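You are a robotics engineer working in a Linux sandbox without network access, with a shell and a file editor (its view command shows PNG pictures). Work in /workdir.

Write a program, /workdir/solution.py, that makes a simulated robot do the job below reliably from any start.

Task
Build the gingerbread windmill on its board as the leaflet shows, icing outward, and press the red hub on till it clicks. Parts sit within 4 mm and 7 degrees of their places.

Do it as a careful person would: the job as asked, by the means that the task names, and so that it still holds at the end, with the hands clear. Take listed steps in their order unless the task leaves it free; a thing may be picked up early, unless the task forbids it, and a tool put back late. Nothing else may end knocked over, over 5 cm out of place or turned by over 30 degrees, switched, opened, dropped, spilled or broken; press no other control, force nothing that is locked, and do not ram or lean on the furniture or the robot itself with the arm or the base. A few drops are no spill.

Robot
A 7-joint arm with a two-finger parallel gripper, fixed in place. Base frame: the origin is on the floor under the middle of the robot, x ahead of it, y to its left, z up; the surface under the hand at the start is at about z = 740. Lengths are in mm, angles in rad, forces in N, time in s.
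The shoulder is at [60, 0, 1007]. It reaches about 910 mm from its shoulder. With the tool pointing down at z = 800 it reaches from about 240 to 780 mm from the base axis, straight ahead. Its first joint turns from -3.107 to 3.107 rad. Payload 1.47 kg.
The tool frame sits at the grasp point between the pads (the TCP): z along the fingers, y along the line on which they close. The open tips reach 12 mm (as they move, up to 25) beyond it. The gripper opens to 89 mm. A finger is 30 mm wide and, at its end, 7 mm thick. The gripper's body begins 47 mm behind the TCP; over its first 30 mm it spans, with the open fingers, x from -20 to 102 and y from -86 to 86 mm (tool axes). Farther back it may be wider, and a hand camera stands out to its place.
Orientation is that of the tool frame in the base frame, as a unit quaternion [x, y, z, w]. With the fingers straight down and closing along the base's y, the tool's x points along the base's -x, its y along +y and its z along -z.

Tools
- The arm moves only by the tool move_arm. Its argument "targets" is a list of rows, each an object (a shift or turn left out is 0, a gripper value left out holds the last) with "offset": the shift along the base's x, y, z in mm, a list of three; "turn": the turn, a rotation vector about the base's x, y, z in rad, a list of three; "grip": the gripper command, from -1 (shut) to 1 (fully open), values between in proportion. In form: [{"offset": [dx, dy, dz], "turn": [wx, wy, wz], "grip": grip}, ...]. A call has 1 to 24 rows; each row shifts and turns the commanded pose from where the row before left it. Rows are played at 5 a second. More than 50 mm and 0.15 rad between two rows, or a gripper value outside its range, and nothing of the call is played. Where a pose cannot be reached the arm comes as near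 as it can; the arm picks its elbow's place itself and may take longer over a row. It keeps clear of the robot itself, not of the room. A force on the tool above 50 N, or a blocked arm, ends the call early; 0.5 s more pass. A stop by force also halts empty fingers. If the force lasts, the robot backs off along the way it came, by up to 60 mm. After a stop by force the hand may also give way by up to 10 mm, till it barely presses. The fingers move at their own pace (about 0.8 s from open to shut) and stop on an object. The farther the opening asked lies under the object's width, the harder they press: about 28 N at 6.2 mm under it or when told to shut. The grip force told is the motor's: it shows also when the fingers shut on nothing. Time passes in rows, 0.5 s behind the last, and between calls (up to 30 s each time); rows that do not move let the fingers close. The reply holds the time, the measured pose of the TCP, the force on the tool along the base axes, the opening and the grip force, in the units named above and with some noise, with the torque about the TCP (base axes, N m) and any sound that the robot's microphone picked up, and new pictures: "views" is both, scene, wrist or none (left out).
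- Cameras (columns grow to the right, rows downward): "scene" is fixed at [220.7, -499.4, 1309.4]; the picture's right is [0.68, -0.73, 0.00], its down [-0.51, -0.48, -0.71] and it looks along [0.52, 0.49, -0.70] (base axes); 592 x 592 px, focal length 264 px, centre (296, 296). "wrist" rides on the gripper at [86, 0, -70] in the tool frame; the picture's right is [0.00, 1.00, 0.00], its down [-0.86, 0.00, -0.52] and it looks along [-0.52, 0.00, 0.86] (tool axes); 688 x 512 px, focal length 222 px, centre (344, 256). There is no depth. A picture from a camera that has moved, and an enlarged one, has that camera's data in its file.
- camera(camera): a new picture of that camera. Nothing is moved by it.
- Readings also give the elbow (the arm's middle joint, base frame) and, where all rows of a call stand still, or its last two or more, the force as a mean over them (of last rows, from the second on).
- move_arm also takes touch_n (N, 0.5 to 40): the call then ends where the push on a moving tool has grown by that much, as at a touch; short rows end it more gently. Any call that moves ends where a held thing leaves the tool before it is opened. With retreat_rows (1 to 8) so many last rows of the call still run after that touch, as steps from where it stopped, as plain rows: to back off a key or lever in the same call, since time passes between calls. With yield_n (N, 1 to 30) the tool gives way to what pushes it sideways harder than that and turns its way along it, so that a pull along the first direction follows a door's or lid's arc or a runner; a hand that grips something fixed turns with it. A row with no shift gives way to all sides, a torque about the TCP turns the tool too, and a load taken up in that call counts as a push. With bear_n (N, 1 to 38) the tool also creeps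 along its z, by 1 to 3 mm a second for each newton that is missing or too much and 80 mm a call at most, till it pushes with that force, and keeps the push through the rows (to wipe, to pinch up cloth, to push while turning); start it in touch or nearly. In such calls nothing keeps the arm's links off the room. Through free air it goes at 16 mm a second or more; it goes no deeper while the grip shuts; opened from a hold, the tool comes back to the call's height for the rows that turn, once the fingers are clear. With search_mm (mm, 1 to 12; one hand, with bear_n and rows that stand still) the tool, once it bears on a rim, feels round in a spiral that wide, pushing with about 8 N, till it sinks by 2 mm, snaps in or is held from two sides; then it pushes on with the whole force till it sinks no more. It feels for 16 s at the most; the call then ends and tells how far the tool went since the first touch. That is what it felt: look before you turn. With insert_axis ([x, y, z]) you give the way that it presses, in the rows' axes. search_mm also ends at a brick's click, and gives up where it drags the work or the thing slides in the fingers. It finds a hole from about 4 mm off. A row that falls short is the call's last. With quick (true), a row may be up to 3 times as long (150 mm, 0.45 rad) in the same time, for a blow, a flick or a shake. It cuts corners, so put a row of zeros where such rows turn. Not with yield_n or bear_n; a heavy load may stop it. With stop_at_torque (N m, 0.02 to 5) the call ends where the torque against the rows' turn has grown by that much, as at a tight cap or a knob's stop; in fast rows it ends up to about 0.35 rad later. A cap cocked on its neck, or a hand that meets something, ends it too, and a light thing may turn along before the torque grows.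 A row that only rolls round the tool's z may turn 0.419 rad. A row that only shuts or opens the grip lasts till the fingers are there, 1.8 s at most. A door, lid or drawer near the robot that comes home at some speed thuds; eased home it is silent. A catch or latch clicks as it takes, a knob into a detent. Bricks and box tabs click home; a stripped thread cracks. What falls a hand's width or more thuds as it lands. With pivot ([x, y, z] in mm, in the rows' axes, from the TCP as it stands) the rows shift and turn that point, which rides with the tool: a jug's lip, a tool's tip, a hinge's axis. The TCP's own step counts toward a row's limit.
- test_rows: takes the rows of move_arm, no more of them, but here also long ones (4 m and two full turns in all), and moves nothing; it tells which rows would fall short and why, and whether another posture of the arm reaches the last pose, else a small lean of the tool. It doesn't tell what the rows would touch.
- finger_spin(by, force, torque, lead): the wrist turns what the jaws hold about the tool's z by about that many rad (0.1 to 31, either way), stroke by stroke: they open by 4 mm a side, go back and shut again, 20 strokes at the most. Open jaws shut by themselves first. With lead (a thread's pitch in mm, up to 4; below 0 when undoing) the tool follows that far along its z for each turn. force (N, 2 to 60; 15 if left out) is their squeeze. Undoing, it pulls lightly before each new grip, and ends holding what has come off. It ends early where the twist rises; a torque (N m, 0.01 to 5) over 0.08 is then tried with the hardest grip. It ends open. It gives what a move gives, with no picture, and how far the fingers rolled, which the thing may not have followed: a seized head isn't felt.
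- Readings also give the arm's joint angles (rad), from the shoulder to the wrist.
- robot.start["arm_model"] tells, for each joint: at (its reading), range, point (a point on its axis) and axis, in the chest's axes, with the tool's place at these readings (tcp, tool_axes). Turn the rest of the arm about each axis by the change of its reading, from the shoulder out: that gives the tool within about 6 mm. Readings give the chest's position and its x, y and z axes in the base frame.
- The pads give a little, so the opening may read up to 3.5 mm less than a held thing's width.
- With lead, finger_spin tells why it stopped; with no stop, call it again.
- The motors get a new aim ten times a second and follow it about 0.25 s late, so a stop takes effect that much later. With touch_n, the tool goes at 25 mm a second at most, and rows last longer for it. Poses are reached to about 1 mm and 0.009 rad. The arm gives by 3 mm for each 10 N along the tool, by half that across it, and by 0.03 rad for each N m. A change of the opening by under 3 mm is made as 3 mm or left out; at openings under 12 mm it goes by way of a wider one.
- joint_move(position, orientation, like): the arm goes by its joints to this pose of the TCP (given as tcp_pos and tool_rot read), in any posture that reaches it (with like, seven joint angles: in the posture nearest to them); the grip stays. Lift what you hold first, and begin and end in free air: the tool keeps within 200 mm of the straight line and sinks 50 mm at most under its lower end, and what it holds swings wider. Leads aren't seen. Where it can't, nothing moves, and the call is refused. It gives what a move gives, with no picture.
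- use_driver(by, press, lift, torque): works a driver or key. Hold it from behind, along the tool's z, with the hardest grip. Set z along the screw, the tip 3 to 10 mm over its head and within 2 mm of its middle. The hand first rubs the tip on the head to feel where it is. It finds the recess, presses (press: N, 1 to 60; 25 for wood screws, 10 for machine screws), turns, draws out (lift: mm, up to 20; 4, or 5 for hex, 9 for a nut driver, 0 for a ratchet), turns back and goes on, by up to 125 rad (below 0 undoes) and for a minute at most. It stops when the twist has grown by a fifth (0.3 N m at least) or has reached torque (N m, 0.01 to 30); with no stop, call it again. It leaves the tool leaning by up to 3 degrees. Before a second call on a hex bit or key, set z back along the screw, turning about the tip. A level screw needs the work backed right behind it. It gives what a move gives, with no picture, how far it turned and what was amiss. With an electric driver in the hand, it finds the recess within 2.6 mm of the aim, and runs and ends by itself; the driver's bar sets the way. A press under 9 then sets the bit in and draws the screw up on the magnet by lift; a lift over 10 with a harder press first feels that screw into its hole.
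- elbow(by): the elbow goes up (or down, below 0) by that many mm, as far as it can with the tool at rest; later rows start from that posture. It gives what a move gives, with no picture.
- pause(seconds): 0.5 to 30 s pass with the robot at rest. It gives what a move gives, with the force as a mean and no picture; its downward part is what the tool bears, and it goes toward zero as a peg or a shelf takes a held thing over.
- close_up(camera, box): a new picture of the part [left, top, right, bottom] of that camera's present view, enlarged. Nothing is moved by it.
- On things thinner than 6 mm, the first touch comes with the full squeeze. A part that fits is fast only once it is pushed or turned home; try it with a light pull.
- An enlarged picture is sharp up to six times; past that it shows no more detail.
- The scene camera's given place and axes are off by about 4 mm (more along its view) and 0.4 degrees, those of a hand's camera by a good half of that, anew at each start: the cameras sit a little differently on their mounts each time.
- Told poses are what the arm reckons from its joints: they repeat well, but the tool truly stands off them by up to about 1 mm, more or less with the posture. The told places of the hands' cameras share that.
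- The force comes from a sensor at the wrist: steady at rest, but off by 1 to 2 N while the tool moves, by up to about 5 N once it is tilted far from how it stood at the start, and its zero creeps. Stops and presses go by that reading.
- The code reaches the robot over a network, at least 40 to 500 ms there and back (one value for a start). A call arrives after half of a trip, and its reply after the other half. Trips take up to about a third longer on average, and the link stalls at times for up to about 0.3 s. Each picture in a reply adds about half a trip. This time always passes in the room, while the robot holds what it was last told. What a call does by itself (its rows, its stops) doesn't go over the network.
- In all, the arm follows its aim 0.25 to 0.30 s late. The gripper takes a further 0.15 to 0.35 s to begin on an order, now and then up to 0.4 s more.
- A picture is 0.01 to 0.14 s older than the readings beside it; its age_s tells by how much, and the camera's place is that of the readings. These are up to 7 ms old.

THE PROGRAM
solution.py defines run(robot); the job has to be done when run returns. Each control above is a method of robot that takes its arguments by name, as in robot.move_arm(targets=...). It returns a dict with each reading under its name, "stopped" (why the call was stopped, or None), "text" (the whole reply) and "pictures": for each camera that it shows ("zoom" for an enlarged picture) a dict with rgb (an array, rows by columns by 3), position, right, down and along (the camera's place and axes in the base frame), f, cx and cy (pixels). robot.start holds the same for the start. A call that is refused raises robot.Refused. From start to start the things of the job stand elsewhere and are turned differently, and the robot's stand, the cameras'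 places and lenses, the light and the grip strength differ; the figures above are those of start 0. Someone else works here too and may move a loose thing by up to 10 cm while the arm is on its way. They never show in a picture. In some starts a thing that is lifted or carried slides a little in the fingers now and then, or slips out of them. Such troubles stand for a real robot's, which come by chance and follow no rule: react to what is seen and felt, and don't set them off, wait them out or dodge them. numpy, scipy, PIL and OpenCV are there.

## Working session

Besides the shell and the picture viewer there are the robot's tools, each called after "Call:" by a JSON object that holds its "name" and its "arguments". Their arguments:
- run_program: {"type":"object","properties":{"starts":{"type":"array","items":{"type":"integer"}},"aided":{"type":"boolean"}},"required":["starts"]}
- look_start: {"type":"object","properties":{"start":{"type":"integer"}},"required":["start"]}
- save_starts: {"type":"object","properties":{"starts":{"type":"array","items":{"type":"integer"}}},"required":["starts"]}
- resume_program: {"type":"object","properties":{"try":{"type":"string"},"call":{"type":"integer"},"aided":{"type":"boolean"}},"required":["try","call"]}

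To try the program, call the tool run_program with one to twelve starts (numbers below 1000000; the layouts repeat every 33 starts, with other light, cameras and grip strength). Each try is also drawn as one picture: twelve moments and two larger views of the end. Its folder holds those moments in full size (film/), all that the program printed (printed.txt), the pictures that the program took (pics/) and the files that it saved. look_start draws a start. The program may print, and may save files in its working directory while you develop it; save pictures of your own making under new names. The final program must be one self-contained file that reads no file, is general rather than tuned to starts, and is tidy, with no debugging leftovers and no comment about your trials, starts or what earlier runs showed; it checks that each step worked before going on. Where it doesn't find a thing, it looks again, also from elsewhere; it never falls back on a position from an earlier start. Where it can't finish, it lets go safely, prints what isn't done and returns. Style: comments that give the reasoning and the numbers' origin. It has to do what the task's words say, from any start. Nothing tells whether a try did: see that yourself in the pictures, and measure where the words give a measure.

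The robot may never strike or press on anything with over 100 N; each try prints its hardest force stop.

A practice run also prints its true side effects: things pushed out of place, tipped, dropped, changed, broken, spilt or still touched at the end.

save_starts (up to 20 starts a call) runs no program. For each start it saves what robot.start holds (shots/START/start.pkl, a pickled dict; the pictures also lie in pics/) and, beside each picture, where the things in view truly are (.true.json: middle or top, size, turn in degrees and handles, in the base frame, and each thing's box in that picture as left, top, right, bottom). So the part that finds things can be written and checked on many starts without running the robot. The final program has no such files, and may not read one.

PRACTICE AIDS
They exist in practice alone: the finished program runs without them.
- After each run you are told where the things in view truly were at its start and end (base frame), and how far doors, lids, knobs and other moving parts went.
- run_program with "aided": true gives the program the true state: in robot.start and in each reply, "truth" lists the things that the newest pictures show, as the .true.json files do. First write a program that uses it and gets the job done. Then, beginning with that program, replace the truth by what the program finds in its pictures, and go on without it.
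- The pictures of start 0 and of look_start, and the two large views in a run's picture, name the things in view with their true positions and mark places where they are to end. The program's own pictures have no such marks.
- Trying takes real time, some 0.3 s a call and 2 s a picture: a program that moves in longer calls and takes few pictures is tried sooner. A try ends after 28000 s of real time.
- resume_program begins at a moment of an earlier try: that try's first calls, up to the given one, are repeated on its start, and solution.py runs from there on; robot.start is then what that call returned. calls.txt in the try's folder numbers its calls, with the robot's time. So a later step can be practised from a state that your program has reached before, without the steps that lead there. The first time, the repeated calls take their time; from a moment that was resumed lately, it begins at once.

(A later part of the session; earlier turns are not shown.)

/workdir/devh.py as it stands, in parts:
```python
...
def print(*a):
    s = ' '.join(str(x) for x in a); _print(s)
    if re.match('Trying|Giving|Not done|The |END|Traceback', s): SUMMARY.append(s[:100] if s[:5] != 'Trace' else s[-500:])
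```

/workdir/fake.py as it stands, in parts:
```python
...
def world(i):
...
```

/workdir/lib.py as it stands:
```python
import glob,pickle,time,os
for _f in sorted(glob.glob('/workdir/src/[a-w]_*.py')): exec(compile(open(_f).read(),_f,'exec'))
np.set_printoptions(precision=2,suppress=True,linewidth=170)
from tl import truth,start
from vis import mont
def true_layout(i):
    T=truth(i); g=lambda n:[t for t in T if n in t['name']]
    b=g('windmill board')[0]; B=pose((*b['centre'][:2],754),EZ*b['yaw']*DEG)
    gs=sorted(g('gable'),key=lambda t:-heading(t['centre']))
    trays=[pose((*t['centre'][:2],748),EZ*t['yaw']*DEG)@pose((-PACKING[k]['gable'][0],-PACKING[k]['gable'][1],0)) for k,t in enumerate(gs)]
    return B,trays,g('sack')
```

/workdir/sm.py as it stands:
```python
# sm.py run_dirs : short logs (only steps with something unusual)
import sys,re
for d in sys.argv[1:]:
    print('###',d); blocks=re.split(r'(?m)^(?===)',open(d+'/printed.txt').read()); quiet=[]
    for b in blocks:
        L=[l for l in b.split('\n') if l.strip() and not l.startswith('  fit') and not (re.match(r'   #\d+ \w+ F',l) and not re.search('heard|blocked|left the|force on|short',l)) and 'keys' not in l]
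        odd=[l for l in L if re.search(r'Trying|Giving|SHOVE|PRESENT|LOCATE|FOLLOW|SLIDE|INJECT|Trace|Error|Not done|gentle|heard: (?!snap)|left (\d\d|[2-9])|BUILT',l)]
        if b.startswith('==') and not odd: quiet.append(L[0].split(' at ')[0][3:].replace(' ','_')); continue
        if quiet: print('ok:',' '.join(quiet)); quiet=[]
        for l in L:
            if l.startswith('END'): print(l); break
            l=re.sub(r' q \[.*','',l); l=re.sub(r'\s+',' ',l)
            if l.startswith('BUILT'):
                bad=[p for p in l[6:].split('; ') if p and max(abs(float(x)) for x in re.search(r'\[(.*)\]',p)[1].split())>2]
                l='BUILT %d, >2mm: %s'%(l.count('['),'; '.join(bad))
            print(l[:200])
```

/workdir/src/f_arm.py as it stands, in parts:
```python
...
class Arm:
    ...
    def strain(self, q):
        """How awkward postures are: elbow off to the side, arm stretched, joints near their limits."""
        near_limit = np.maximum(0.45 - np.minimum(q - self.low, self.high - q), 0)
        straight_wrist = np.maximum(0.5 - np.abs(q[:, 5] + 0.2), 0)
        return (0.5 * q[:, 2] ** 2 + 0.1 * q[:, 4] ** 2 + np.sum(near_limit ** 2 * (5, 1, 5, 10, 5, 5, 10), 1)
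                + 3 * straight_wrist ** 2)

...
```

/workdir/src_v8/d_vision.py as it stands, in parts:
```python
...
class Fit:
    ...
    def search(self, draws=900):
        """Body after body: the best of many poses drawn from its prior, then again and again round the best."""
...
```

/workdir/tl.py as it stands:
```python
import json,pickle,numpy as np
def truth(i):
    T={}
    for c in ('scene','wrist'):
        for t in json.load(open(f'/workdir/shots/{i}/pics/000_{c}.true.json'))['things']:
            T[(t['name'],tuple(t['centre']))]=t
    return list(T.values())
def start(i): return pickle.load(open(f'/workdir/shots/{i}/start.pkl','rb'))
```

```bash
cd /workdir; export OMP_NUM_THREADS=1; cat fake.py; cat > t35.py <<'E'
import glob,re
from fake import *
Q=[]
for f in glob.glob('runs/04[2-6]_*/printed.txt'):
    for l in open(f):
        m=re.search(r'(take|put) (.*?) (?:w\d+ .*)?cost ([\d.]+) tilt (\d+) q \[(.*)\]',l)
        if m: Q.append((np.array(m[5].split(),float),f[5:-12],m[1],m[2],m[3],m[4]))
q=np.array([x[0] for x in Q]); np.set_printoptions(precision=2,suppress=True,linewidth=200)
print(len(q)); print(np.percentile(q,[0,1,5,50,95,99,100],axis=0))
job=world(0); arm=job.rig.arm; s=arm.strain(q); print(np.percentile(s,[50,90,95,99,100])); print(arm.low,arm.high)
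for k in np.argsort(-s)[:10]: print(round(s[k],2),Q[k])
E
python3 t35.py; grep -h "meet the robot\|out of reach" runs/0[34]*/printed.txt | grep keys | cut -c1-200 | awk '{$1="";print}' | sed 's/[0-9.]\+/N/g' | sort | uniq -c; grep -c "out of reach" runs/0[34]*/printed.txt | grep -v ":0"
```

```text
# kinematic stand-in for offline checks of planning and travel
from lib import *
import sys,traceback
class Refused(Exception): pass
class Fake:
    Refused=Refused
    def __init__(s,i):
        s.start=start(i); s.arm=Arm(s.start); s.arm.low[:]=np.array(s.start['arm_model']['range'])[:,0]; s.arm.high[:]=np.array(s.start['arm_model']['range'])[:,1]; s.arm.low[3]=.42
        s.q=np.array(s.start['joint angles']); s.T=s.arm.forward(s.q[None])[0][0]; s.open=89; s.width=0; s.n=0; s.job=None
    def reply(s):
        s.n+=1
        return dict(tcp_pos=s.T[:3,3].tolist(),tool_rot=Rotation.from_matrix(s.T[:3,:3]).as_quat().tolist(),opening=s.open,ft_force=[0,0,0],finger_force=9,torque=[0,0,0],stopped=None,text='',**{'joint angles':s.q.tolist()})
    def move_arm(s,targets,**o):
        for r in targets:
            T=s.T.copy(); T[:3,3]+=r.get('offset',0); T[:3,:3]=pose(turn=r.get('turn',(0,0,0)))[:3,:3]@T[:3,:3]
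            q,ok=s.arm.follow(T[None],s.q[None].copy())
            if not ok[0]: print('    FALLS SHORT',q[0])
            s.q,s.T=q[0],T
            if 'grip' in r: s.open=max((r['grip']+1)*44.5,s.width-1)
        return s.reply()
    def joint_move(s,position,orientation,like=None):
        s.T=pose(position,Rotation.from_quat(orientation).as_rotvec()); s.q=np.array(like); return s.reply()
    def pause(s,seconds): return s.reply()
def world(i):
    job=Job(Fake(i)); B,tr,sk=true_layout(i); sv=job.survey; job.rig.robot.job=job
    sv.board=Body('board',SOLIDS['board'],B); sv.trays=[Body('tray',TRAYS[k],tr[k]) for k in (0,1)]
    sv.parts=[Body(n,SOLIDS[n],rack_pose(PACKING[k],n),sv.trays[k]) for k in (0,1) for n in PACKING[k]]
    sv.parts+=[Body('sack',SOLIDS['sack'],pose((*q['centre'][:2],q['centre'][2]-19)) if q['tilt']<45 else frame(np.r_[q['centre'][:2],754.1]-19*level(q['yaw']*DEG+np.pi/2),EZ,level(q['yaw']*DEG+np.pi/2))) for q in sk]
    job.rig.things=[sv.board]+sv.trays+sv.parts
    L=pickle.load(open('/workdir/leaflets.pkl','rb')) if os.path.exists('/workdir/leaflets.pkl') else {}
    d=(B[:3,3]-job.rig.arm.shoulder)*(1,1,0); h=heading(d)
    job.leaflet=sv.leaflet=Body('leaflet',LEAFLET,L[i%33] if i%33 in L and i%33!=19 else pose(B[:3,3]+level(h)*230-6*EZ,EZ*(h-np.pi/2))); job.rig.things.append(sv.leaflet)
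    return job
def tilt(T): return np.degrees(np.arccos(np.clip(-T[2,2],-1,1)))
430
[[-1.54 -0.42 -0.57  0.79 -2.11 -0.62 -2.64]
 [-1.48 -0.33 -0.54  0.86 -2.07 -0.03 -2.51]
 [-1.01 -0.15 -0.18  1.02 -0.82  0.31 -2.32]
 [ 0.06  0.41  0.    1.96  0.    0.86  0.  ]
 [ 1.23  0.93  0.16  2.65  0.62  1.29  2.31]
 [ 1.75  1.07  0.44  2.92  1.6   1.56  2.5 ]
 [ 2.14  1.16  0.68  2.96  1.61  1.77  2.7 ]]
[0.   0.14 0.34 2.02 2.08]
[-2.93 -0.6  -2.93  0.5  -2.93 -1.54 -2.93] [2.93 1.94 2.93 3.04 2.93 2.99 2.93]
2.08 (array([ 0.21, -0.34, -0.57,  2.93, -2.02, -0.02, -1.5 ]), '046_start0', 'put', 'left wall', '12.21', '30')
2.03 (array([ 0.19, -0.32, -0.54,  2.92, -2.08, -0.03, -1.43]), '046_start0', 'put', 'left wall', '28.22', '30')
2.03 (array([ 0.19, -0.32, -0.53,  2.92, -2.09, -0.03, -1.42]), '046_start0', 'put', 'left wall', '4.23', '30')
2.02 (array([ 0.19, -0.32, -0.53,  2.92, -2.08, -0.03, -1.43]), '046_start0', 'put', 'left wall', '20.21', '30')
2.02 (array([ 0.19, -0.33, -0.53,  2.92, -2.07, -0.03, -1.44]), '046_start0', 'put', 'left wall', '2.23', '30')
2.02 (array([ 0.22, -0.33, -0.56,  2.92, -2.07, -0.02, -1.45]), '046_start0', 'put', 'left wall', '22.24', '30')
2.02 (array([ 0.2 , -0.33, -0.56,  2.92, -2.07, -0.02, -1.45]), '046_start0', 'put', 'left wall', '34.23', '30')
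2.02 (array([ 0.21, -0.33, -0.56,  2.92, -2.06, -0.02, -1.45]), '046_start0', 'put', 'left wall', '30.23', '30')
1.6 (array([ 0.5 , -0.42, -0.49,  2.96, -0.59,  0.35,  0.52]), '042_start48', 'put', 'left fork', '1.69', '15')
1.09 (array([-0.8 , -0.19,  0.59,  2.8 ,  0.22,  0.52,  2.7 ]), '042_start48', 'put', 'left fence', '1.07', '0')
      4  move_arm keys {'out of reach, approached as far as the arm can': "row N (row N: the arm would meet the robot's body; short by N mm and N rad)"}
      1  move_arm keys {'out of reach, approached as far as the arm can': 'row N (row N: the arm is stretched; short by N mm and N rad)'}
runs/046_start12/printed.txt:2
runs/046_start17/printed.txt:8
```

```bash
cd /workdir; grep -v "^  fit" runs/046_start12/printed.txt | cut -c1-250 | tail -42; ls runs/046_start12/state*
```

```text
 take hub w16 g 0.00 at [ 0.  -8.  26.5] depth 10 cost 0.52 tilt 0 q [-1.54  0.54  0.44  1.9  -0.32  0.76 -2.5 ]
Trying again: there is no free way for the arm
== hub at call 272 t 447
 take hub w16 g 0.00 at [ 0.  -8.  26.5] depth 10 cost 2.39 tilt 0 q [-1.14  0.5   0.    1.91  0.    0.73  0.42]
Trying again: there is no free way for the arm
== hub at call 274 t 449
 take hub w16 g 0.00 at [ 0.  -8.  26.5] depth 10 cost 2.52 tilt 0 q [-1.54  0.54  0.44  1.9  -0.32  0.76 -2.5 ]
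Trying again: there is no free way for the arm
== hub at call 276 t 451
 take hub w16 g 0.00 at [ 0.  -8.  26.5] depth 10 cost 4.39 tilt 0 q [-1.14  0.5   0.    1.91  0.    0.73  0.42]
Trying again: there is no free way for the arm
== hub at call 278 t 454
 take hub w16 g 0.00 at [ 0.  -8.  26.5] depth 10 cost 4.52 tilt 0 q [-1.54  0.54  0.44  1.9  -0.32  0.76 -2.5 ]
Trying again: there is no free way for the arm
== hub at call 280 t 457
 take hub w16 g 0.00 at [ 0.  -8.  26.5] depth 10 cost 6.39 tilt 0 q [-1.14  0.5   0.    1.91  0.    0.73  0.42]
Trying again: there is no free way for the arm
== hub at call 282 t 467
 take hub w16 g 0.00 at [ 0.  -8.  26.5] depth 10 cost 6.52 tilt 0 q [-1.54  0.54  0.44  1.9  -0.32  0.76 -2.5 ]
Trying again: there is no free way for the arm
== hub at call 284 t 476
 take hub w16 g 0.00 at [ 0.  -8.  26.5] depth 10 cost 8.39 tilt 0 q [-1.14  0.5   0.    1.91  0.    0.73  0.42]
Trying again: there is no free way for the arm
== hub at call 286 t 486
 take hub w16 g 0.00 at [ 0.  -8.  26.5] depth 10 cost 8.52 tilt 0 q [-1.54  0.54  0.44  1.9  -0.32  0.76 -2.5 ]
Trying again: there is no free way for the arm
Giving up: the hub does not stay in its place
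BUILT right wall [ 0.2 -0.2 -0. ] 0; left wall [ 0.2 -0.9 -0.2] 0; back gable [ 0.8 -0.2 0.2] 0; front gable [ 0.1 -0.3 0.2] 0; axle [ 0.7 -2.2 -0.5] 1
END call 287 t 495.8
Trying again: there is no free way for the arm
Trying again: there is no free way for the arm
Trying again: there is no free way for the arm
Trying again: there is no free way for the arm
Trying again: there is no free way for the arm
Trying again: there is no free way for the arm
Trying again: there is no free way for the arm
Trying again: there is no free way for the arm
Trying again: there is no free way for the arm
Trying again: there is no free way for the arm
Giving up: the hub does not stay in its place
END call 287 t 495.8
                                                                                                                                                                                                                                                          
runs/046_start12/state_132.pkl
runs/046_start12/state_166.pkl
runs/046_start12/state_195.pkl
runs/046_start12/state_217.pkl
runs/046_start12/state_249.pkl
runs/046_start12/state_268.pkl
runs/046_start12/state_270.pkl
runs/046_start12/state_272.pkl
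runs/046_start12/state_274.pkl
runs/046_start12/state_276.pkl
runs/046_start12/state_278.pkl
runs/046_start12/state_280.pkl
runs/046_start12/state_282.pkl
runs/046_start12/state_284.pkl
runs/046_start12/state_286.pkl
runs/046_start12/state_38.pkl
runs/046_start12/state_68.pkl
runs/046_start12/state_98.pkl
```

```bash
cd /workdir; cat src/h_find.py
```

```text
# ------------------------------------------------------------ finding things

def shades(view):
    """For each pixel, the number of its cell in a table of tints and brightness."""
    red, green, blue = np.log(cv2.GaussianBlur(view.rgb, (0, 0), 0.7) + 6).transpose(2, 0, 1)
    cells = (red - green + 1) / 0.06, (green - blue + 0.5) / 0.06, (red - 2.7) / 0.2
    return np.ravel_multi_index(np.int32(cells), SHADES, "clip")


def learn_wood(views, things):
    """Biscuits cast their colour on the wood near them, so a camera learns in this light which shades are whose."""
    counts = np.full((2, np.prod(SHADES)), 1e-6)
    for view in views:
        stuffs, cells = view.render(things + view.robot)[2], shades(view)
        for count, name in zip(counts, ("bread", "wood")):
            within = cv2.erode(np.uint8(stuffs == STUFFS.index(name)), np.ones((3, 3), np.uint8)) > 0
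            count += np.bincount(cells[within], minlength=len(count))
    bread, wood = (gaussian_filter((count / count.sum()).reshape(SHADES), 0.7).ravel() for count in counts)
    views[0].mount.not_wood = np.float32((bread + 1e-4) / (bread + wood + 1e-4))


def feature(view, name):
    """For each pixel, 0 to 1: a stuff's colour, or a local contrast that no colour cast changes."""
    logs = np.log(cv2.GaussianBlur(view.rgb, (0, 0), 0.7) + 6)
    light, patch = logs.mean(-1), np.ones((11, 11), np.uint8)
    if name == "bluish":
        blue = logs[..., 2] - logs[..., 0]
        return np.clip((cv2.morphologyEx(blue, cv2.MORPH_TOPHAT, patch) - 0.05) / 0.15, 0, 1) * (
            blue > np.median(blue))
    dark = np.clip((cv2.morphologyEx(light, cv2.MORPH_BLACKHAT, patch) - 0.05) / 0.3, 0, 1)
    if name == "dark":
        return dark
    if name == "print":     # from -1, so that what is out of sight (0) counts neither way
        paper = likeness(cv2.dilate(view.rgb, patch), STUFFS.index("paper"))
        return 2 * cv2.erode(paper * np.minimum(8 * cv2.blur(dark, (21, 21)), 1), np.ones((15, 15), np.uint8)) - 1
    alike = likeness(cv2.GaussianBlur(view.rgb, (0, 0), 0.7), STUFFS.index(name))
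    if name == "sack":      # marzipan is yellower (0.15 on this scale) than the trays' wood (0.07)
        return alike * np.clip((logs @ np.float32([-1, 2, -1]) - 0.08) / 0.05, 0, 1)
    return alike * view.mount.not_wood[shades(view)] if name == "bread" else alike


class Chart:
    """What some views show, laid onto level planes, but for what known bodies hide."""

    def __init__(self, views, known, centre, reach, cell):
        self.views, self.cell = views, cell
        steps = np.arange(-reach, reach + 1, cell)
        self.grid = np.stack(np.meshgrid(centre[0] + steps, centre[1] + steps, [0.0]), -1)[:, :, 0]
        self.clear = [np.float32(view.render(known(view))[1] < 0) for view in views]
        self.features, self.layers = {}, {}

    def layer(self, name, z):
        if name not in self.features:
            self.features[name] = [np.float32(feature(view, name)) for view in self.views]
        if (name, z) not in self.layers:
            total, weight = 0, 0
            for view, image, clear in zip(self.views, self.features[name], self.clear):
                pixels, depth = view.project(self.grid + EZ * z)
                blur = max(0.5, 0.5 * self.cell * view.f / np.median(np.abs(depth)))
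                both = view.sample(cv2.GaussianBlur(np.dstack([image * clear, clear]), (0, 0), blur), pixels)
                both *= view.inside(pixels, depth)[..., None]
                total, weight = total + both[..., 0], weight + both[..., 1]
            self.layers[name, z] = np.float32(total / np.maximum(weight, 0.5))
        return self.layers[name, z]

    def search(self, marks, floor, turns, count=1, apart=60):
        """The level poses on a floor at which marks (feature, points, weight) fit best, with their scores."""
        size = int(max(np.linalg.norm(points[:, :2], axis=1).max() for _, points, _ in marks) / self.cell) + 2
        best, best_yaw = np.full((2,) + self.grid.shape[:2], -np.inf)
        for yaw in np.arange(turns) * 2 * np.pi / turns:
            kernels = collections.defaultdict(lambda: np.zeros((2 * size + 1,) * 2, np.float32))
            for name, points, weight in marks:
                x, y, z = np.round(apply(pose(turn=EZ * yaw), points) / self.cell / (1, 1, 3)).astype(int).T
                for height in np.unique(z):
                    here = z == height
                    np.add.at(kernels[name, floor + 3 * self.cell * height], (y[here] + size, x[here] + size),
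                              weight / len(points))
            score = sum(cv2.filter2D(self.layer(*key), -1, kernel, borderType=cv2.BORDER_CONSTANT)
                        for key, kernel in kernels.items())
            best_yaw[score > best] = yaw
            best = np.maximum(best, score)
        found = []
        for _ in range(count):
            at = np.unravel_index(best.argmax(), best.shape)
            found.append((best[at], pose(self.grid[at] + EZ * floor, EZ * best_yaw[at])))
            best[np.linalg.norm(self.grid - self.grid[at], axis=-1) < apart] = -np.inf
        return found


def patch(x, y, z=0, step=8):
    """Points all over a level rectangle."""
    return np.array(list(itertools.product(*(np.linspace(a, b, 1 + int((b - a) / step)) for a, b in (x, y)), [z])))


def rim(x, y, z=0):
    """Points round a level rectangle of these half sizes."""
    return np.vstack([patch((-x, x), (s * y, s * y), z, 4) for s in (1, -1)]
                     + [patch((s * x, s * x), (-y, y), z, 4) for s in (1, -1)])


def board_marks():
    """Blue rails on blank icing, inside a dark rim."""
    rails = SOLIDS["board"].cloud[SOLIDS["board"].cloud[:, 2] > 4][::4]
    icing = patch((-135, 135), (-95, 95))
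    blank = icing[cKDTree(rails).query(icing)[0] > 14]
    return [("bluish", rails, 1), ("bluish", blank, -1), ("dark", rim(149, 109), 0.7), ("dark", blank, -0.7)]


def rack_pose(packing, kind):
    height, pitch = RESTING.get(kind, (0, 0))
    return pose((*packing[kind], height), EX * pitch)


def tray_marks(packing):
    """Wood with the biscuits standing on it, and no wood round it."""
    biscuits = np.vstack([apply(rack_pose(packing, kind), SOLIDS[kind].cloud[::12])
                          for kind in ("wall", "gable", "roof")])
    biscuits = biscuits[biscuits[:, 2] < 80]
    other_way = biscuits * (-1, -1, 1)
    return [("wood", patch((-135, 135), (-146, 146), step=15), 1), ("wood", rim(160, 171), -1),
            ("bread", biscuits, 1), ("bread", other_way, -0.5)]


def leaflet_marks():
    """A printed sheet that leans back, with no print before it or beside it."""
    lean = np.array([[1, 0, 0], [0, 1, 257 / 140], [0, 0, 1]])
    sheet, before = patch((-190, 190), (8, 110), step=12) @ lean, patch((-195, 195), (-30, -10), step=10)
    beside = np.vstack([patch((s * 225, s * 225), (0, 110)) for s in (1, -1)]) @ lean
    return [("print", sheet, 1), ("print", before, -0.4), ("print", beside, -0.3)]


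# The colours that give a part away. Icing is left out: the table and the board look the same.
COLOURS = dict(fork=("green", "bread"), point=("green", "bread"), sail=("bread", "red"), axle=("yellow", "black"),
               hub=("red",), stick=("red",), sack=("sack",))


class Hull:
    """Where in space the views agree on a part's colours, as far as the known things do not account for them."""

    def __init__(self, views, known, kind, centre, reach, height, cell):
        self.solid, self.cell, self.flat, self.maps = SOLIDS[kind], cell, kind in GROOVES, []
        low, size = np.r_[centre[:2] - reach, TABLE], (2 * reach, 2 * reach, height)
        grid = np.stack(np.meshgrid(*(np.arange(a, a + b, cell) for a, b in zip(low, size)), indexing="ij"), -1)
        colours, self.grid = COLOURS.get(kind, ("bread",)), grid.reshape(len(grid), -1, 3)
        for view in views:
            near, _, stuffs = view.render(known(view))
            scale = view.f / np.linalg.norm(view.camera()[:3, 3] - np.r_[centre[:2], TABLE])
            # Stripes of icing, up to 10 mm wide, count as the part; a known thing of its colour tells nothing.
            alike = np.float32(np.max([feature(view, name) for name in colours], 0))
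            alike = cv2.morphologyEx(alike, cv2.MORPH_CLOSE, np.ones((int(np.clip(5 * scale, 1, 8)) * 2 + 1,) * 2, np.uint8))
            taken = cv2.dilate(np.uint8(np.isin(stuffs, [STUFFS.index(name) for name in colours])), np.ones((5, 5), np.uint8))
            self.maps.append((view, near, cv2.GaussianBlur((2 - taken) * alike - 1, (0, 0), max(0.5, 0.2 * cell * scale))))
        body = self.solid.cloud - self.solid.middle
        self.tree = cKDTree(body)
        self.body = body[np.unique(np.round(body / (np.ptp(body, axis=0).max() / 14)), axis=0, return_index=True)[1]]

    @staticmethod
    def evidence(view, near, image, points):
        """What a view says (-1 to 1) of the part being at these points: nothing if they are hidden."""
        pixels, depth = view.project(points)
        inside = view.inside(pixels, depth)
        seen = inside & ((depth - 6) * view.sample(near, pixels) < 1)
        return seen * view.sample(image, pixels) - 0.25 * ~inside

    def rate(self, turns, middles):
        """How much of the colour poses explain, in whole faces of the part. A biscuit seen edge-on explains little."""
        points, total = self.body @ turns.transpose(0, 2, 1) + middles[:, None], 0
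        for view, *maps in self.maps:
            facing = np.abs(np.sum(unit(view.camera()[:3, 3] - middles) * turns[:, :, 1], 1))
            total = total + self.evidence(view, *maps, points).mean(1) * (0.15 + facing if self.flat else 1)
        return total - np.maximum(TABLE - points[..., 2].min(1), 0) / 20

    def search(self, count, apart, chains=50):
        """The best poses, unlike each other. Random ones go through the likeliest cells; the best of them climb on."""
        random = np.random.default_rng(0)
        evidence = sum(self.evidence(*entry, self.grid) for entry in self.maps)
        seeds = self.grid.reshape(-1, 3)[np.argsort(-evidence.ravel())[:int(2e5 / self.cell ** 3)]]
        turns = Rotation.from_quat(random.normal(size=(8000, 4))).as_matrix()
        middles = random.choice(seeds, 8000) - np.einsum("kij,kj->ki", turns, random.choice(self.body, 8000))
        best = np.argsort(-self.rate(turns, middles))[:chains]
        for step in np.geomspace(1, 0.08, 36):
            jolt = random.normal(size=(chains, 30, 6)) * random.random((chains, 30, 1)) * step * spread(12, 25)
            jolt[:, 0] = 0
            jolt[:, 1:5, 4] = random.uniform(-np.pi, np.pi, (chains, 4))      # spins in a biscuit's plane
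            turns = np.repeat(turns[best], 30, 0) @ Rotation.from_rotvec(jolt.reshape(-1, 6)[:, 3:]).as_matrix()
            middles = np.repeat(middles[best], 30, 0) + jolt.reshape(-1, 6)[:, :3]
            score = self.rate(turns, middles)
            best = score.reshape(chains, 30).argmax(1) + 30 * np.arange(chains)
        found = []
        for k in sorted(best, key=lambda k: -score[k]):
            place = frame(middles[k], turns[k][:, 0], turns[k][:, 2])
            if score[k] > 0.1 and all(self.tree.query(apply(inv(T) @ place, self.body))[0].max() > apart for T in found):
                found.append(place)
        return [place @ pose(-self.solid.middle) for place in found[:count]]

    def forget(self, place):
        """Strike out the colour that a part in this pose accounts for."""
        for view, _, image in self.maps:
            covered = cv2.dilate(np.uint8(view.render([Body("part", self.solid, place)])[1] == 0), np.ones((7, 7), np.uint8))
            np.minimum(image, 0, image, where=covered > 0)

    def backs(self, place):
        """The same for one pose of the part; about 0 where it would only hide in a known thing."""
        return self.rate(place[None, :3, :3], apply(place, self.solid.middle)[None])[0]


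def look_alikes(kind, place):
    """Poses that fill much the same space. Icing is too thin to tell in a hull, and small round parts too plump."""
    solid = SOLIDS[kind]
    middle = apply(place, solid.middle)
    if kind in ("sack", "hub"):
        axes = [EZ, -EZ] + [level(angle * DEG) for angle in range(0, 360, 30)]
        upright = pose(turn=EX * np.pi / 2) if kind == "hub" else np.eye(4)
        return [frame(middle, np.cross(axis, (1, 2, 3)), axis) @ upright @ pose(-solid.middle) for axis in axes]
    angles = dict(wall=(0, 90, 180, 270), roof=(0,), fence=(0, 180), axle=(0, 30, 60)).get(kind, (0,))
    flips = (0, 180) if kind in ("wall", "gable", "roof") else (0,)
    return [place @ pose(solid.middle, EY * angle * DEG) @ pose(turn=EZ * flip * DEG) @ pose(-solid.middle)
            for angle in angles for flip in flips]
```

```bash
cd /workdir; grep -v "^  fit" runs/046_start12/printed.txt | cut -c1-250 | sed -n '/at call 249/,/at call 270/p'; sed -n '250,270p' runs/046_start12/calls.txt; ls runs/046_start12/pics | tail -8; ls runs/046_start12/film
```

```text
== sail at call 249 t 406
 take sail w7 g 0.23 at [-20.02   0.    41.18] depth 35 cost 0.01 tilt 15 q [ 0.38  0.34 -0.05  1.91 -0.27  0.99 -1.09]
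 INJECT drop sail [568. 153. 940.]
   #262 move_arm keys {'heard': 'thud'}
   #262 move_arm F [ 0.3 -0.8  0.6] open 18.9 heard: thud
Trying again: the sail slipped out of the fingers
   #265 move_arm keys {'out of reach, approached as far as the arm can': 'row 8 (row 8: the arm is stretched; short by 7.0 mm and 0.0 rad)'}
   #265 move_arm F [ 0.2 -0.4  0.5] open 16.8 out of reach, approached as far as the arm can: row 8 (row 8: the arm is stretched; short by 7.0 mm and 0.0 rad)
 LOCATE sail near [568. 153. 939.] #265
y", line 2468, in find_again
    self.survey.check_neighbours(part, self.survey.locate(part, apply(guesses[0], part.solid.middle), guesses))
  File "solution.py", line 2765, in loc2
    try: return loc(s, p, *a)
  File "solution.py", line 2666, in g
    return f(self, *a, **k)
  File "solution.py", line 2694, in loc_
    r = _loc(s, p, *a); T = p.at(); print('   found at', apply(T, p.solid.middle).round(), 'y', T[:3, 1], 'z', T[:3, 2], p.parent and p.parent.name); return r
  File "solution.py", line 1836, in locate
    spots, guesses = self.likely_spots(part.name, overview, 2, part), ()
  File "solution.py", line 1770, in likely_spots
    while len(spots) < count and (places := hull.search(1, 0)):
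  File "solution.py", line 1304, in search
    seeds = self.grid.reshape(-1, 3)[np.argsort(-evidence.ravel())[:int(2e5 / self.cell ** 3)]]
AttributeError: 'int' object has no attribute 'ravel'

== hub at call 268 t 442
 take hub w16 g 0.00 at [ 0.  -8.  26.5] depth 10 cost 0.39 tilt 0 q [-1.14  0.5   0.    1.91  0.    0.73  0.42]
Trying again: there is no free way for the arm
== hub at call 270 t 444
250 407.0 s move_arm
251 408.1 s move_arm
252 411.9 s joint_move
253 412.9 s move_arm
254 414.0 s pause
255 414.1 s camera
256 415.5 s move_arm
257 418.9 s move_arm
258 420.9 s move_arm
259 423.1 s move_arm
260 424.6 s move_arm
261 426.0 s move_arm
262 428.0 s move_arm
263 429.4 s move_arm
264 431.0 s move_arm
265 433.2 s move_arm
266 435.1 s pause
267 435.2 s close_up
268 441.9 s pause
269 443.4 s move_arm
270 444.5 s pause
283_zoom.json
283_zoom.png
284_zoom.json
284_zoom.png
291_wrist.json
291_wrist.png
304_zoom.json
304_zoom.png
00_0s.png
01_33s.png
02_69s.png
03_87s.png
04_110s.png
05_140s.png
06_178s.png
07_225s.png
08_282s.png
09_334s.png
10_416s.png
11_496s.png
```

```bash
cd /workdir; ls runs/043_start52 | grep -v "^fit\|^state"; grep -c . runs/0[2-4]*/printed.txt | awk -F: '$2>150' | wc -l; grep -H "FOLLOW BOARD\|not as it was\|SLIDE BOARD" runs/0[2-4]*/printed.txt | cut -c1-140; grep -v "^  fit" runs/046_start0/printed.txt | grep -n "F \[" | awk '{print}' | cut -c1-140 | head -40
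```

```text
calls.txt
film
film.png
pics
printed.txt
solution.py
28
runs/035_start13/printed.txt: FOLLOW BOARD #119
runs/036_start35/printed.txt: SLIDE BOARD for right point #473
runs/036_start35/printed.txt: FOLLOW BOARD #485
runs/036_start58/printed.txt: SLIDE BOARD for back gable #113
runs/036_start58/printed.txt: FOLLOW BOARD #125
runs/036_start58/printed.txt: SLIDE BOARD for back gable #138
runs/036_start58/printed.txt: FOLLOW BOARD #149
runs/043_start54/printed.txt: SLIDE BOARD for right fork #553
runs/043_start61/printed.txt:Trying again: the sack is not as it was seen
runs/043_start61/printed.txt:Trying again: the sack is not as it was seen
11:   #79 move_arm F [-0.3  0.2 -0.4] open 18.9 heard: thud
34:   #222 move_arm F [-0.4  0.2  0. ] open 6.7 stopped in row 6: TOUCH
35:   #223 move_arm F [-0.5  0.1  0.2] open 6.7 stopped in row 3: TOUCH
40:   #249 move_arm F [-0.8  0.  -0.1] open 6.7 stopped in row 3: TOUCH
71:   #380 move_arm F [-0.5  0.1  0.5] open 6.3 stopped in row 4: TOUCH
78:   #415 move_arm F [-0.4  0.4  0.8] open 6.3 stopped in row 5: TOUCH
89:   #458 move_arm F [-0.2  0.4  0.4] open 6.3 stopped in row 6: TOUCH
104:   #532 move_arm F [-0.3  0.4  0.6] open 6.3 stopped in row 6: TOUCH
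117:   #579 move_arm F [-0.2  0.4  0.6] open 6.3 stopped in row 6: TOUCH
```

```bash
cd /workdir; grep -n "tray\[" runs/046_start0/printed.txt | cut -c1-170 | head -50; python3 sm.py runs/046_start0 | head -70 | cut -c1-150
```

```text
2:  fit2 #11 tray[-5.1 4.5 -1.6 0.0 0.0 0.1] | sup tray 0.74/6018 c0.94 gable 0.79/1703 c0.80 1.9s
3:  fit3 #11 tray[-1.6 -3.1 -1.0 0.0 0.0 1.0] | sup tray 0.72/4330 c0.96 gable 0.62/1552 c0.78 1.5s
13:  fit15 #36 tray[-1.3 1.4 2.3 0.0 0.0 -0.0] | sup tray 0.74/5937 c0.95 gable 0.81/1693 c0.80 1.9s
14:  fit16 #36 tray[0.6 1.7 2.0 0.0 -0.0 -0.0] | sup tray 0.71/4446 c0.96 gable 0.65/1554 c0.78 1.7s
18:  fit18 #43 tray[0.3 0.3 -0.2 -0.2 0.1 -0.1] | sup tray 0.51/1778 c0.97 gable 0.91/859 c0.91 0.5s
35:  fit37 #72 tray[-0.0 -0.5 -0.1 -0.1 0.1 -0.1] | sup tray 0.65/1974 c0.98 gable 0.81/221 c0.73 0.5s
82:  fit77 #133 tray[-0.3 -0.0 0.3 -0.1 0.2 0.1] | sup tray 0.61/1384 c0.97 gable 0.90/877 c0.90 0.4s
103:  fit92 #179 tray[-0.9 0.3 -0.0 0.0 -0.2 -0.2]; scene[-0.6 -0.6 1.5 -0.0 0.1 -0.0]; hold[0.2 -0.2 -0.2 0.0 0.0 0.1] | sup wall 0.91/1858 c0.84 tray 0.53/1073 c0.85 0.
112:  fit98 #196 tray[0.9 0.5 -0.0 0.1 0.0 0.4] | sup tray 0.64/1239 c0.97 gable 0.81/22 c0.77 0.4s
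114:  fit99 #207 tray[0.9 -1.5 0.6 0.1 0.0 -0.9]; scene[0.8 1.6 -1.2 -0.1 0.0 0.0]; hold[-0.7 0.1 0.3 0.1 -0.1 -0.1] | sup wall 0.51/405 c0.81 tray 0.22/2406 c0.86 0.9s
119:  fit102 #211 tray[-0.2 0.5 1.1 -0.0 -0.0 -0.1]; hold[-0.3 0.1 0.1 -0.2 0.0 -0.3] | sup wall 0.81/621 c0.88 tray 0.24/2048 c0.82 0.8s
136:  fit119 #215 tray[3.2 -1.5 -0.6 0.1 0.0 -1.0]; hold[1.0 -0.1 0.9 0.2 0.1 0.3] | sup wall 0.89/460 c0.87 tray 0.25/2721 c0.87 1.0s
141:  fit124 #219 tray[0.4 -3.0 0.4 -0.1 0.0 -0.6]; hold[1.0 0.0 1.0 0.0 0.1 0.1] | sup wall 0.91/445 c0.88 tray 0.36/1695 c0.91 0.8s
150:  fit129 #229 tray[-0.2 -2.8 1.5 -0.0 -0.0 -0.3]; scene[0.1 1.8 0.6 -0.0 -0.0 0.1]; hold[-1.3 0.1 -1.6 -0.1 -0.2 -0.1] | sup wall 0.41/638 c0.82 tray 0.37/2049 c0.87 
167:  fit146 #233 tray[0.3 -5.6 -2.6 -0.1 0.2 0.1]; scene[0.1 -2.4 1.3 0.0 -0.0 -0.0]; hold[0.1 -0.2 -1.0 0.0 -2.0 -0.4] | sup wall 0.76/438 c0.88 tray 0.56/2726 c0.94 1.
203:  fit178 #254 tray[-0.1 0.3 1.5 0.0 -0.1 -0.1]; wall[-1.0 0.6 -0.2 0.2 -0.1 -0.1] | sup wall 0.94/581 c0.92 tray 0.50/1569 c0.98 0.7s
208:  fit181 #261 tray[0.5 -0.3 -1.7 0.0 0.2 0.1] | sup tray 0.63/2085 c0.98 gable 0.86/416 c0.72 0.7s
227:  fit194 #298 tray[0.0 0.0 -0.0 -0.1 0.2 -0.1] | sup tray 0.68/1123 c0.97 gable 0.90/795 c0.91 0.4s
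261:  fit216 #345 tray[-0.2 0.1 -0.3 -0.1 0.2 -0.0] | sup tray 0.66/1144 c0.97 gable 0.91/794 c0.92 0.4s
296:  fit238 #392 tray[-0.4 -0.5 -0.0 -0.1 0.1 -0.1] | sup tray 0.63/1122 c0.97 gable 0.91/794 c0.91 0.4s
316:  fit251 #427 tray[0.2 -0.1 0.0 -0.1 0.1 0.0] | sup tray 0.68/1117 c0.97 gable 0.91/794 c0.91 0.4s
346:  fit270 #470 tray[0.1 -0.1 -0.0 -0.1 0.1 0.1] | sup tray 0.66/1127 c0.97 gable 0.89/794 c0.91 0.4s
365:  fit283 #505 tray[-0.0 -0.2 0.0 -0.1 0.1 0.1] | sup tray 0.65/1138 c0.97 gable 0.89/796 c0.91 0.4s
390:  fit299 #544 tray[-0.1 -0.4 0.1 -0.2 0.1 0.1] | sup tray 0.63/1143 c0.97 gable 0.91/794 c0.92 0.4s
### runs/046_start0
== wall at call 37 t 74
 take wall w7 g 0.00 at [ 0. 0. 93.] depth 32 cost 0.00 tilt 0
 INJECT drop wall [470. 509. 870.]
Trying again: the wall slipped out of the fingers
 LOCATE wall near [470. 508. 870.] #53
 found at [480. 512. 769.] y [0.25 0. 0.97] z [-0.85 -0.48 0.22] tray
== wall at call 66 t 132
 take wall w7 g 0.00 at [ 0. 0. 93.] depth 32 cost 0.00 tilt 0
 INJECT drop wall [ 616. -286. 917.]
 #79 move_arm F [-0.3 0.2 -0.4] open 18.9 heard: thud
Trying again: the wall slipped out of the fingers
 LOCATE wall near [ 616. -286. 917.] #82
 found at [ 680. -401. 749.] y [-0.06 0.02 -1. ] z [ 0.51 -0.86 -0.05] None
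== wall at call 95 t 199
 take wall w64 g 1.35 at [ 0. 21.85 62.13] depth 8 cost 0.36 tilt 33
 gentle 61.5 open 63.3 grip 6.1 True
 put rest cost 0.25 tilt 45
 left -0.3 open 63.3
ok: wall
== left wall at call 156 t 307
 take wall w15 g 2.65 at [-47.6 -22.99 49.54] depth 12 cost 0.54 tilt 57
 gentle 12.8 open 14.8 grip 7.6 True
 put rest cost 0.35 tilt 90
 left -0.0 open 14.8
== left wall at call 189 t 361
 take wall w7 g 1.09 at [-59.11 0. 30.82] depth 38 cost 0.06 tilt 46
 put rest cost 0.07 tilt 45
Trying again: the wall may have slid in the fingers
 PRESENT
 left 14.2 open 6.7
 PRESENT
Trying again: the wall may have slid in the fingers
 PRESENT
 left 0.6 open 6.7
== left wall at call 255 t 484
 take wall w7 g 1.30 at [-61.85 0. 67.12] depth 45 cost 0.10 tilt 60
 put left wall cost 2.23 tilt 30
Trying again: there is no free way for the arm
 PRESENT
 left 0.5 open 6.7
== left wall at call 292 t 548
 take wall w7 g 1.30 at [-61.85 0. 67.12] depth 45 cost 0.35 tilt 60
 put left wall cost 4.23 tilt 30
Trying again: there is no free way for the arm
 PRESENT
Trying again: there is no free way for the arm
 PRESENT
Trying again: there is no free way for the arm
 PRESENT
Trying again: there is no free way for the arm
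 PRESENT
 left 0.7 open 6.7
== left wall at call 339 t 621
 take wall w7 g 1.30 at [-61.85 0. 67.12] depth 45 cost 0.35 tilt 60
 put left wall cost 12.21 tilt 30
Trying again: there is no free way for the arm
 PRESENT
Trying again: there is no free way for the arm
 PRESENT
Trying again: there is no free way for the arm
 PRESENT
Trying again: there is no free way for the arm
 PRESENT
 left 1.0 open 6.3
== left wall at call 386 t 696
 take wall w7 g 1.30 at [-61.85 0. 67.12] depth 45 cost 0.34 tilt 60
 put left wall cost 20.21 tilt 30
Trying again: there is no free way for the arm
 PRESENT
```

```bash
cd /workdir; sed -n '190,212p' runs/046_start0/calls.txt | tr '\n' ';'; grep -n "" runs/046_start0/printed.txt | sed -n '108,122p' | cut -c1-220; python3 -c "
from PIL import Image
ims=[Image.open('runs/046_start0/fit%03d.jpg'%k) for k in (98,99)]
W=max(i.width for i in ims); o=Image.new('RGB',(W,sum(i.height for i in ims))); y=0
for i in ims: o.paste(i,(0,y)); y+=i.height
o.save('m.png')"
```

```text
190 368.8 s move_arm;191 370.7 s move_arm;192 372.9 s joint_move;193 375.0 s joint_move;194 377.5 s move_arm;195 378.7 s pause;196 378.9 s close_up;197 380.6 s move_arm;198 384.5 s move_arm;199 386.6 s move_arm;200 389.0 s move_arm;201 391.1 s move_arm;202 394.4 s joint_move;203 397.6 s joint_move;204 399.1 s move_arm;205 400.2 s pause;206 400.4 s close_up;207 400.7 s close_up;208 405.6 s joint_move;209 406.8 s pause;210 407.0 s close_up;211 407.2 s close_up;212 414.5 s joint_move;108:  fit96 #188 wall[-1.5 -1.2 0.7 -0.5 0.9 0.5] | sup wall 0.57/1753 c0.77 0.2s
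109:  fit97 #188 wall[-0.0 -0.0 -0.0 -0.0 -0.0 0.0] | sup wall 0.57/1753 c0.77 0.2s
110:== left wall at call 189 t 361
111: take wall w7 g 1.09 at [-59.11   0.    30.82] depth 38 cost 0.06 tilt 46 q [-0.86  0.83  0.17  1.27  0.66  1.34 -2.08]
112:  fit98 #196 tray[0.9 0.5 -0.0 0.1 0.0 0.4] | sup tray 0.64/1239 c0.97 gable 0.81/22 c0.77 0.4s
113: put rest cost 0.07 tilt 45 q [-0.18  0.77 -0.19  1.39 -0.71  1.19  2.01]
114:  fit99 #207 tray[0.9 -1.5 0.6 0.1 0.0 -0.9]; scene[0.8 1.6 -1.2 -0.1 0.0 0.0]; hold[-0.7 0.1 0.3 0.1 -0.1 -0.1] | sup wall 0.51/405 c0.81 tray 0.22/2406 c0.86 0.9s
115:  fit100 #207 hold[8.4 0.1 10.4 0.0 -0.1 -0.0] | sup wall 0.91/443 c0.87 0.2s
116:  fit101 #207 hold[-0.1 -0.0 0.1 -0.0 -0.0 0.1] | sup wall 0.89/455 c0.87 0.2s
117:Trying again: the wall may have slid in the fingers
118: PRESENT
119:  fit102 #211 tray[-0.2 0.5 1.1 -0.0 -0.0 -0.1]; hold[-0.3 0.1 0.1 -0.2 0.0 -0.3] | sup wall 0.81/621 c0.88 tray 0.24/2048 c0.82 0.8s
120:  fit103 #211 hold[-0.3 0.1 0.1 -0.2 0.0 -0.3] | sup wall 0.81/621 c0.88 0.3s
121:  fit104 #211 hold[0.0 0.0 -0.0 -0.0 0.0 -0.0] | sup wall 0.81/621 c0.88 0.3s
122:  fit105 #211 hold[7.9 0.1 10.5 -0.2 -0.0 -0.3] | sup wall 0.81/621 c0.88 0.3s
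```

View /workdir/m.png

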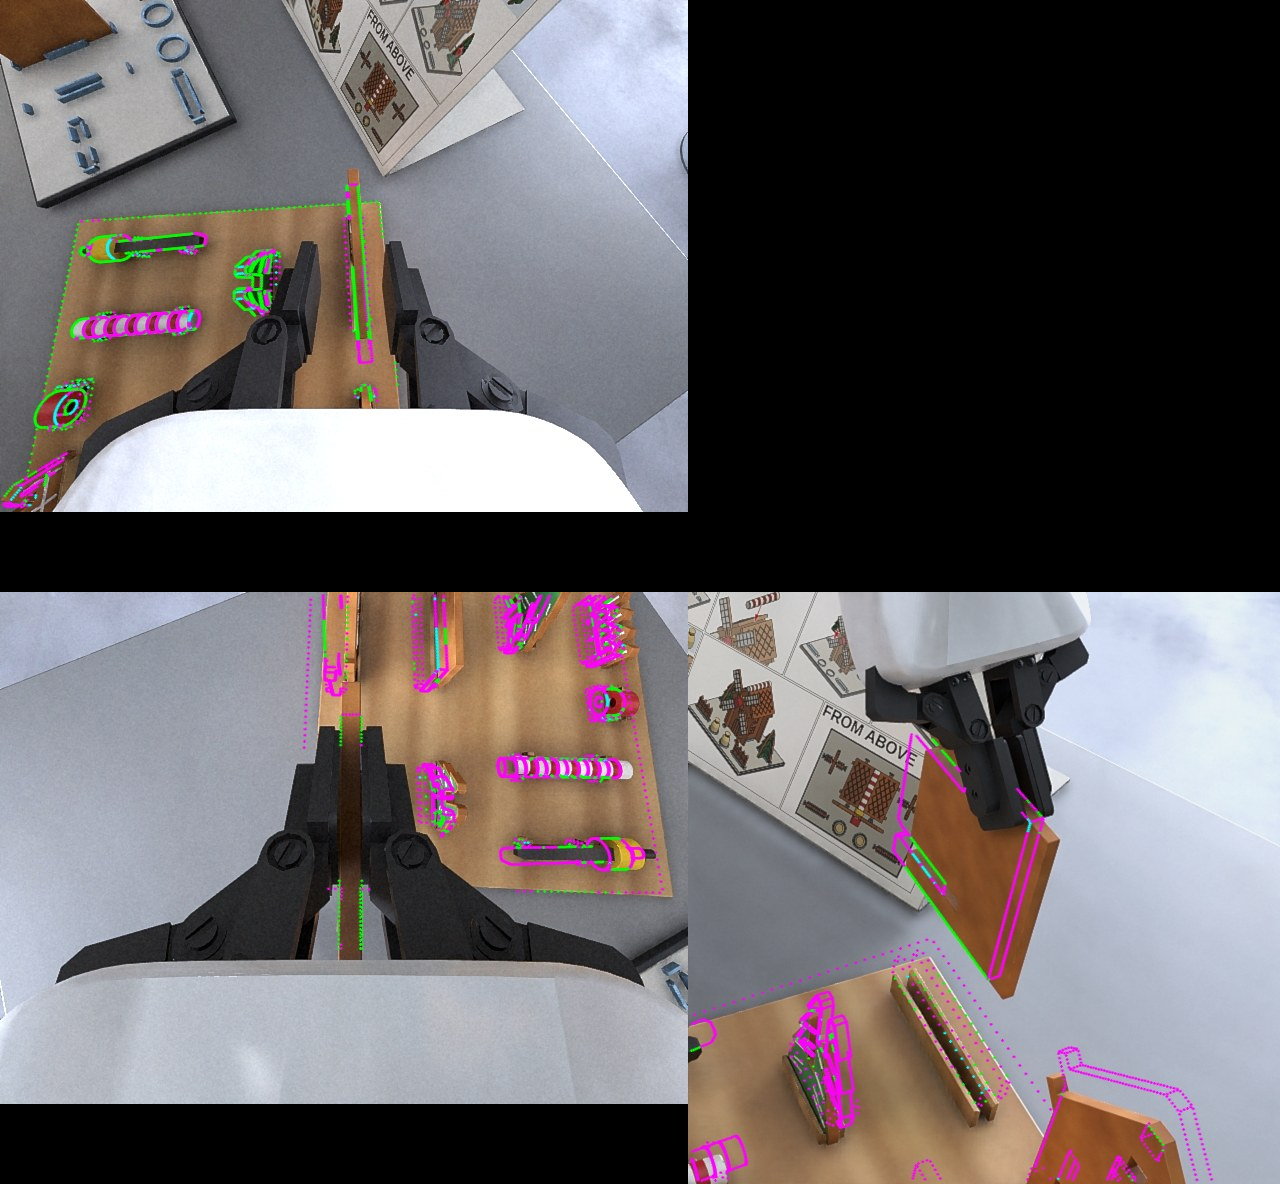

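```bash
cd /workdir; cp -r src src_v9; cat ed.py; grep -n "follow_board\|board_stays\|Moved\|\.search(\|failed\|failures" src/*.py devh.py s7.py cov*.py | cut -c1-170; export OMP_NUM_THREADS=1; python3 - <<'E'
import re,glob,numpy as np
S=[]
for f in glob.glob('runs/04[2-6]_*/printed.txt'):
    if '046_start0' in f: continue
    for l in open(f):
        m=re.search(r'tray\[.*?\].*sup (?:\w+ [\d.]+/\d+ c[\d.]+ )?tray ([\d.]+)/(\d+)',l)
        if m: S.append((float(m[1]),int(m[2]),f[5:-12],l[:14]))
S.sort(); print(len(S),S[:14])
from tl import start
print(np.round([start(i)['joint angles'][2] for i in range(33)],1))
E
```

```text
def sub(f,a,b):
    f='/workdir/src/'+f if '/' not in f and f[1]=='_' else f
    s=open(f).read(); assert s.count(a)==1,(f,s.count(a),a); open(f,'w').write(s.replace(a,b))
def cut(f,a,b,new):
    "replace from the start of a up to (not including) the start of b"
    f='/workdir/src/'+f if '/' not in f and f[1]=='_' else f
    s=open(f).read(); i=s.index(a); j=len(s) if b is None else s.index(b,i+1); open(f,'w').write(s[:i]+new+s[j:])
src/d_vision.py:225:            self.settle(self.search() if search and number == 0 else np.zeros(len(self.sigma)))
src/g_rig.py:23:class Moved(Trouble):
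src/g_rig.py:44:        self.failed = []        # poses of the tool that have come to nothing
src/g_rig.py:66:    def failures(self, tool):
src/g_rig.py:68:        return sum(shift < 25 and turn < 20 * DEG for shift, turn in (gap(tool, T) for T in self.failed))
src/i_grasp.py:206:        """The cheapest stance once tight places and past failures are paid for; it costs infinity if there is none."""
src/i_grasp.py:213:                cost = stance.cost + 0.8 * (1 - room / 6) ** 2 + 2 * self.rig.failures(stance.berth.pose @ grasp.pose)
src/j_survey.py:80:        for _, board.place in chart.search(board_marks() + built, BOARD_TOP, 120, 2):
src/j_survey.py:87:    def board_stays(self, view):
src/j_survey.py:94:    def follow_board(self):
src/j_survey.py:105:        found = [chart.search(tray_marks(packing), TRAY_TOP, 72, 2, 250) for packing in PACKING]
src/j_survey.py:128:        for score, place in chart.search(leaflet_marks(), TRAY_TOP, 72, 4, 150):
src/j_survey.py:153:            if len(views) > 3 and all(self.board_stays(view) for view in views):
src/j_survey.py:162:            self.follow_board()
src/j_survey.py:177:        while len(spots) < count and (places := hull.search(1, 0)):
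src/j_survey.py:206:            batches = [look_alikes(part.name, place) for place in hull.search(4, 25 if part.name in AXES else 9)]
src/l_job.py:290:        rig.failed.append(goal)
src/l_job.py:311:        if whole and not self.survey.board_stays(views[0]):
src/l_job.py:312:            raise Moved("the board is not where it was")
src/l_job.py:324:            raise Moved("the board is not where it was")
src/l_job.py:434:            except Moved:
src/l_job.py:435:                self.survey.follow_board()
src/l_job.py:439:                    self.rig.failed.append(stance.berth.pose @ grasp.pose)
src/l_job.py:478:            except Moved:
src/l_job.py:479:                self.survey.follow_board()
src/l_job.py:515:        if self.survey.board_stays(rig.picture()) and self.reach_round(way.grasp, board.place @ way.grasp.pose):
src/l_job.py:523:        self.survey.follow_board()
src/l_job.py:552:            if not isinstance(trouble, (Dropped, Moved)):
src/l_job.py:553:                rig.failed.append(way.pick.berth.pose @ way.grasp.pose)
src/l_job.py:558:            if isinstance(trouble, Moved):
src/l_job.py:559:                self.survey.follow_board()
src/l_job.py:590:        if not self.survey.board_stays(views[0]):
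src/l_job.py:591:            self.survey.follow_board()
devh.py:21:                odd = [l for l in txt if re.search('sound|click|thud|crack|short|stop|left|slid', l, re.I)]
devh.py:144:wrap(Survey, 'follow_board', lambda s: ' FOLLOW BOARD #%d' % DEV['n'])
258 [(0.36, 704, '043_start54', '  fit177 #259 '), (0.42, 667, '043_start59', '  fit105 #243 '), (0.43, 698, '042_start51', '  fit102 #238 '), (0.44, 1804, '042_start48', '  fit257 #490 '), (0.44, 1927, '043_start56', '  fit103 #262 '), (0.45, 802, '042_start49', '  fit126 #237 '), (0.45, 1425, '046_start9', '  fit84 #194 t'), (0.45, 7205, '042_start47', '  fit16 #36 tr'), (0.46, 714, '043_start52', '  fit124 #237 '), (0.46, 1043, '042_start47', '  fit136 #262 '), (0.46, 2083, '042_start51', '  fit332 #516 '), (0.47, 758, '042_start47', '  fit114 #233 '), (0.47, 1483, '044_start59', '  fit21 #86 tr'), (0.48, 1292, '042_start49', '  fit383 #582 ')]
[-0.4 -0.6  0.   0.1  1.1 -0.8 -1.1 -1.1 -1.1 -1.1  0.   0.3  0.2 -0.2
  1.1  0.2  0.   0.3 -0.5 -0.   0.  -1.  -0.   1.1  0.  -1.   1.1  0.
 -1.  -0.8  0.  -0.  -1.1]
```

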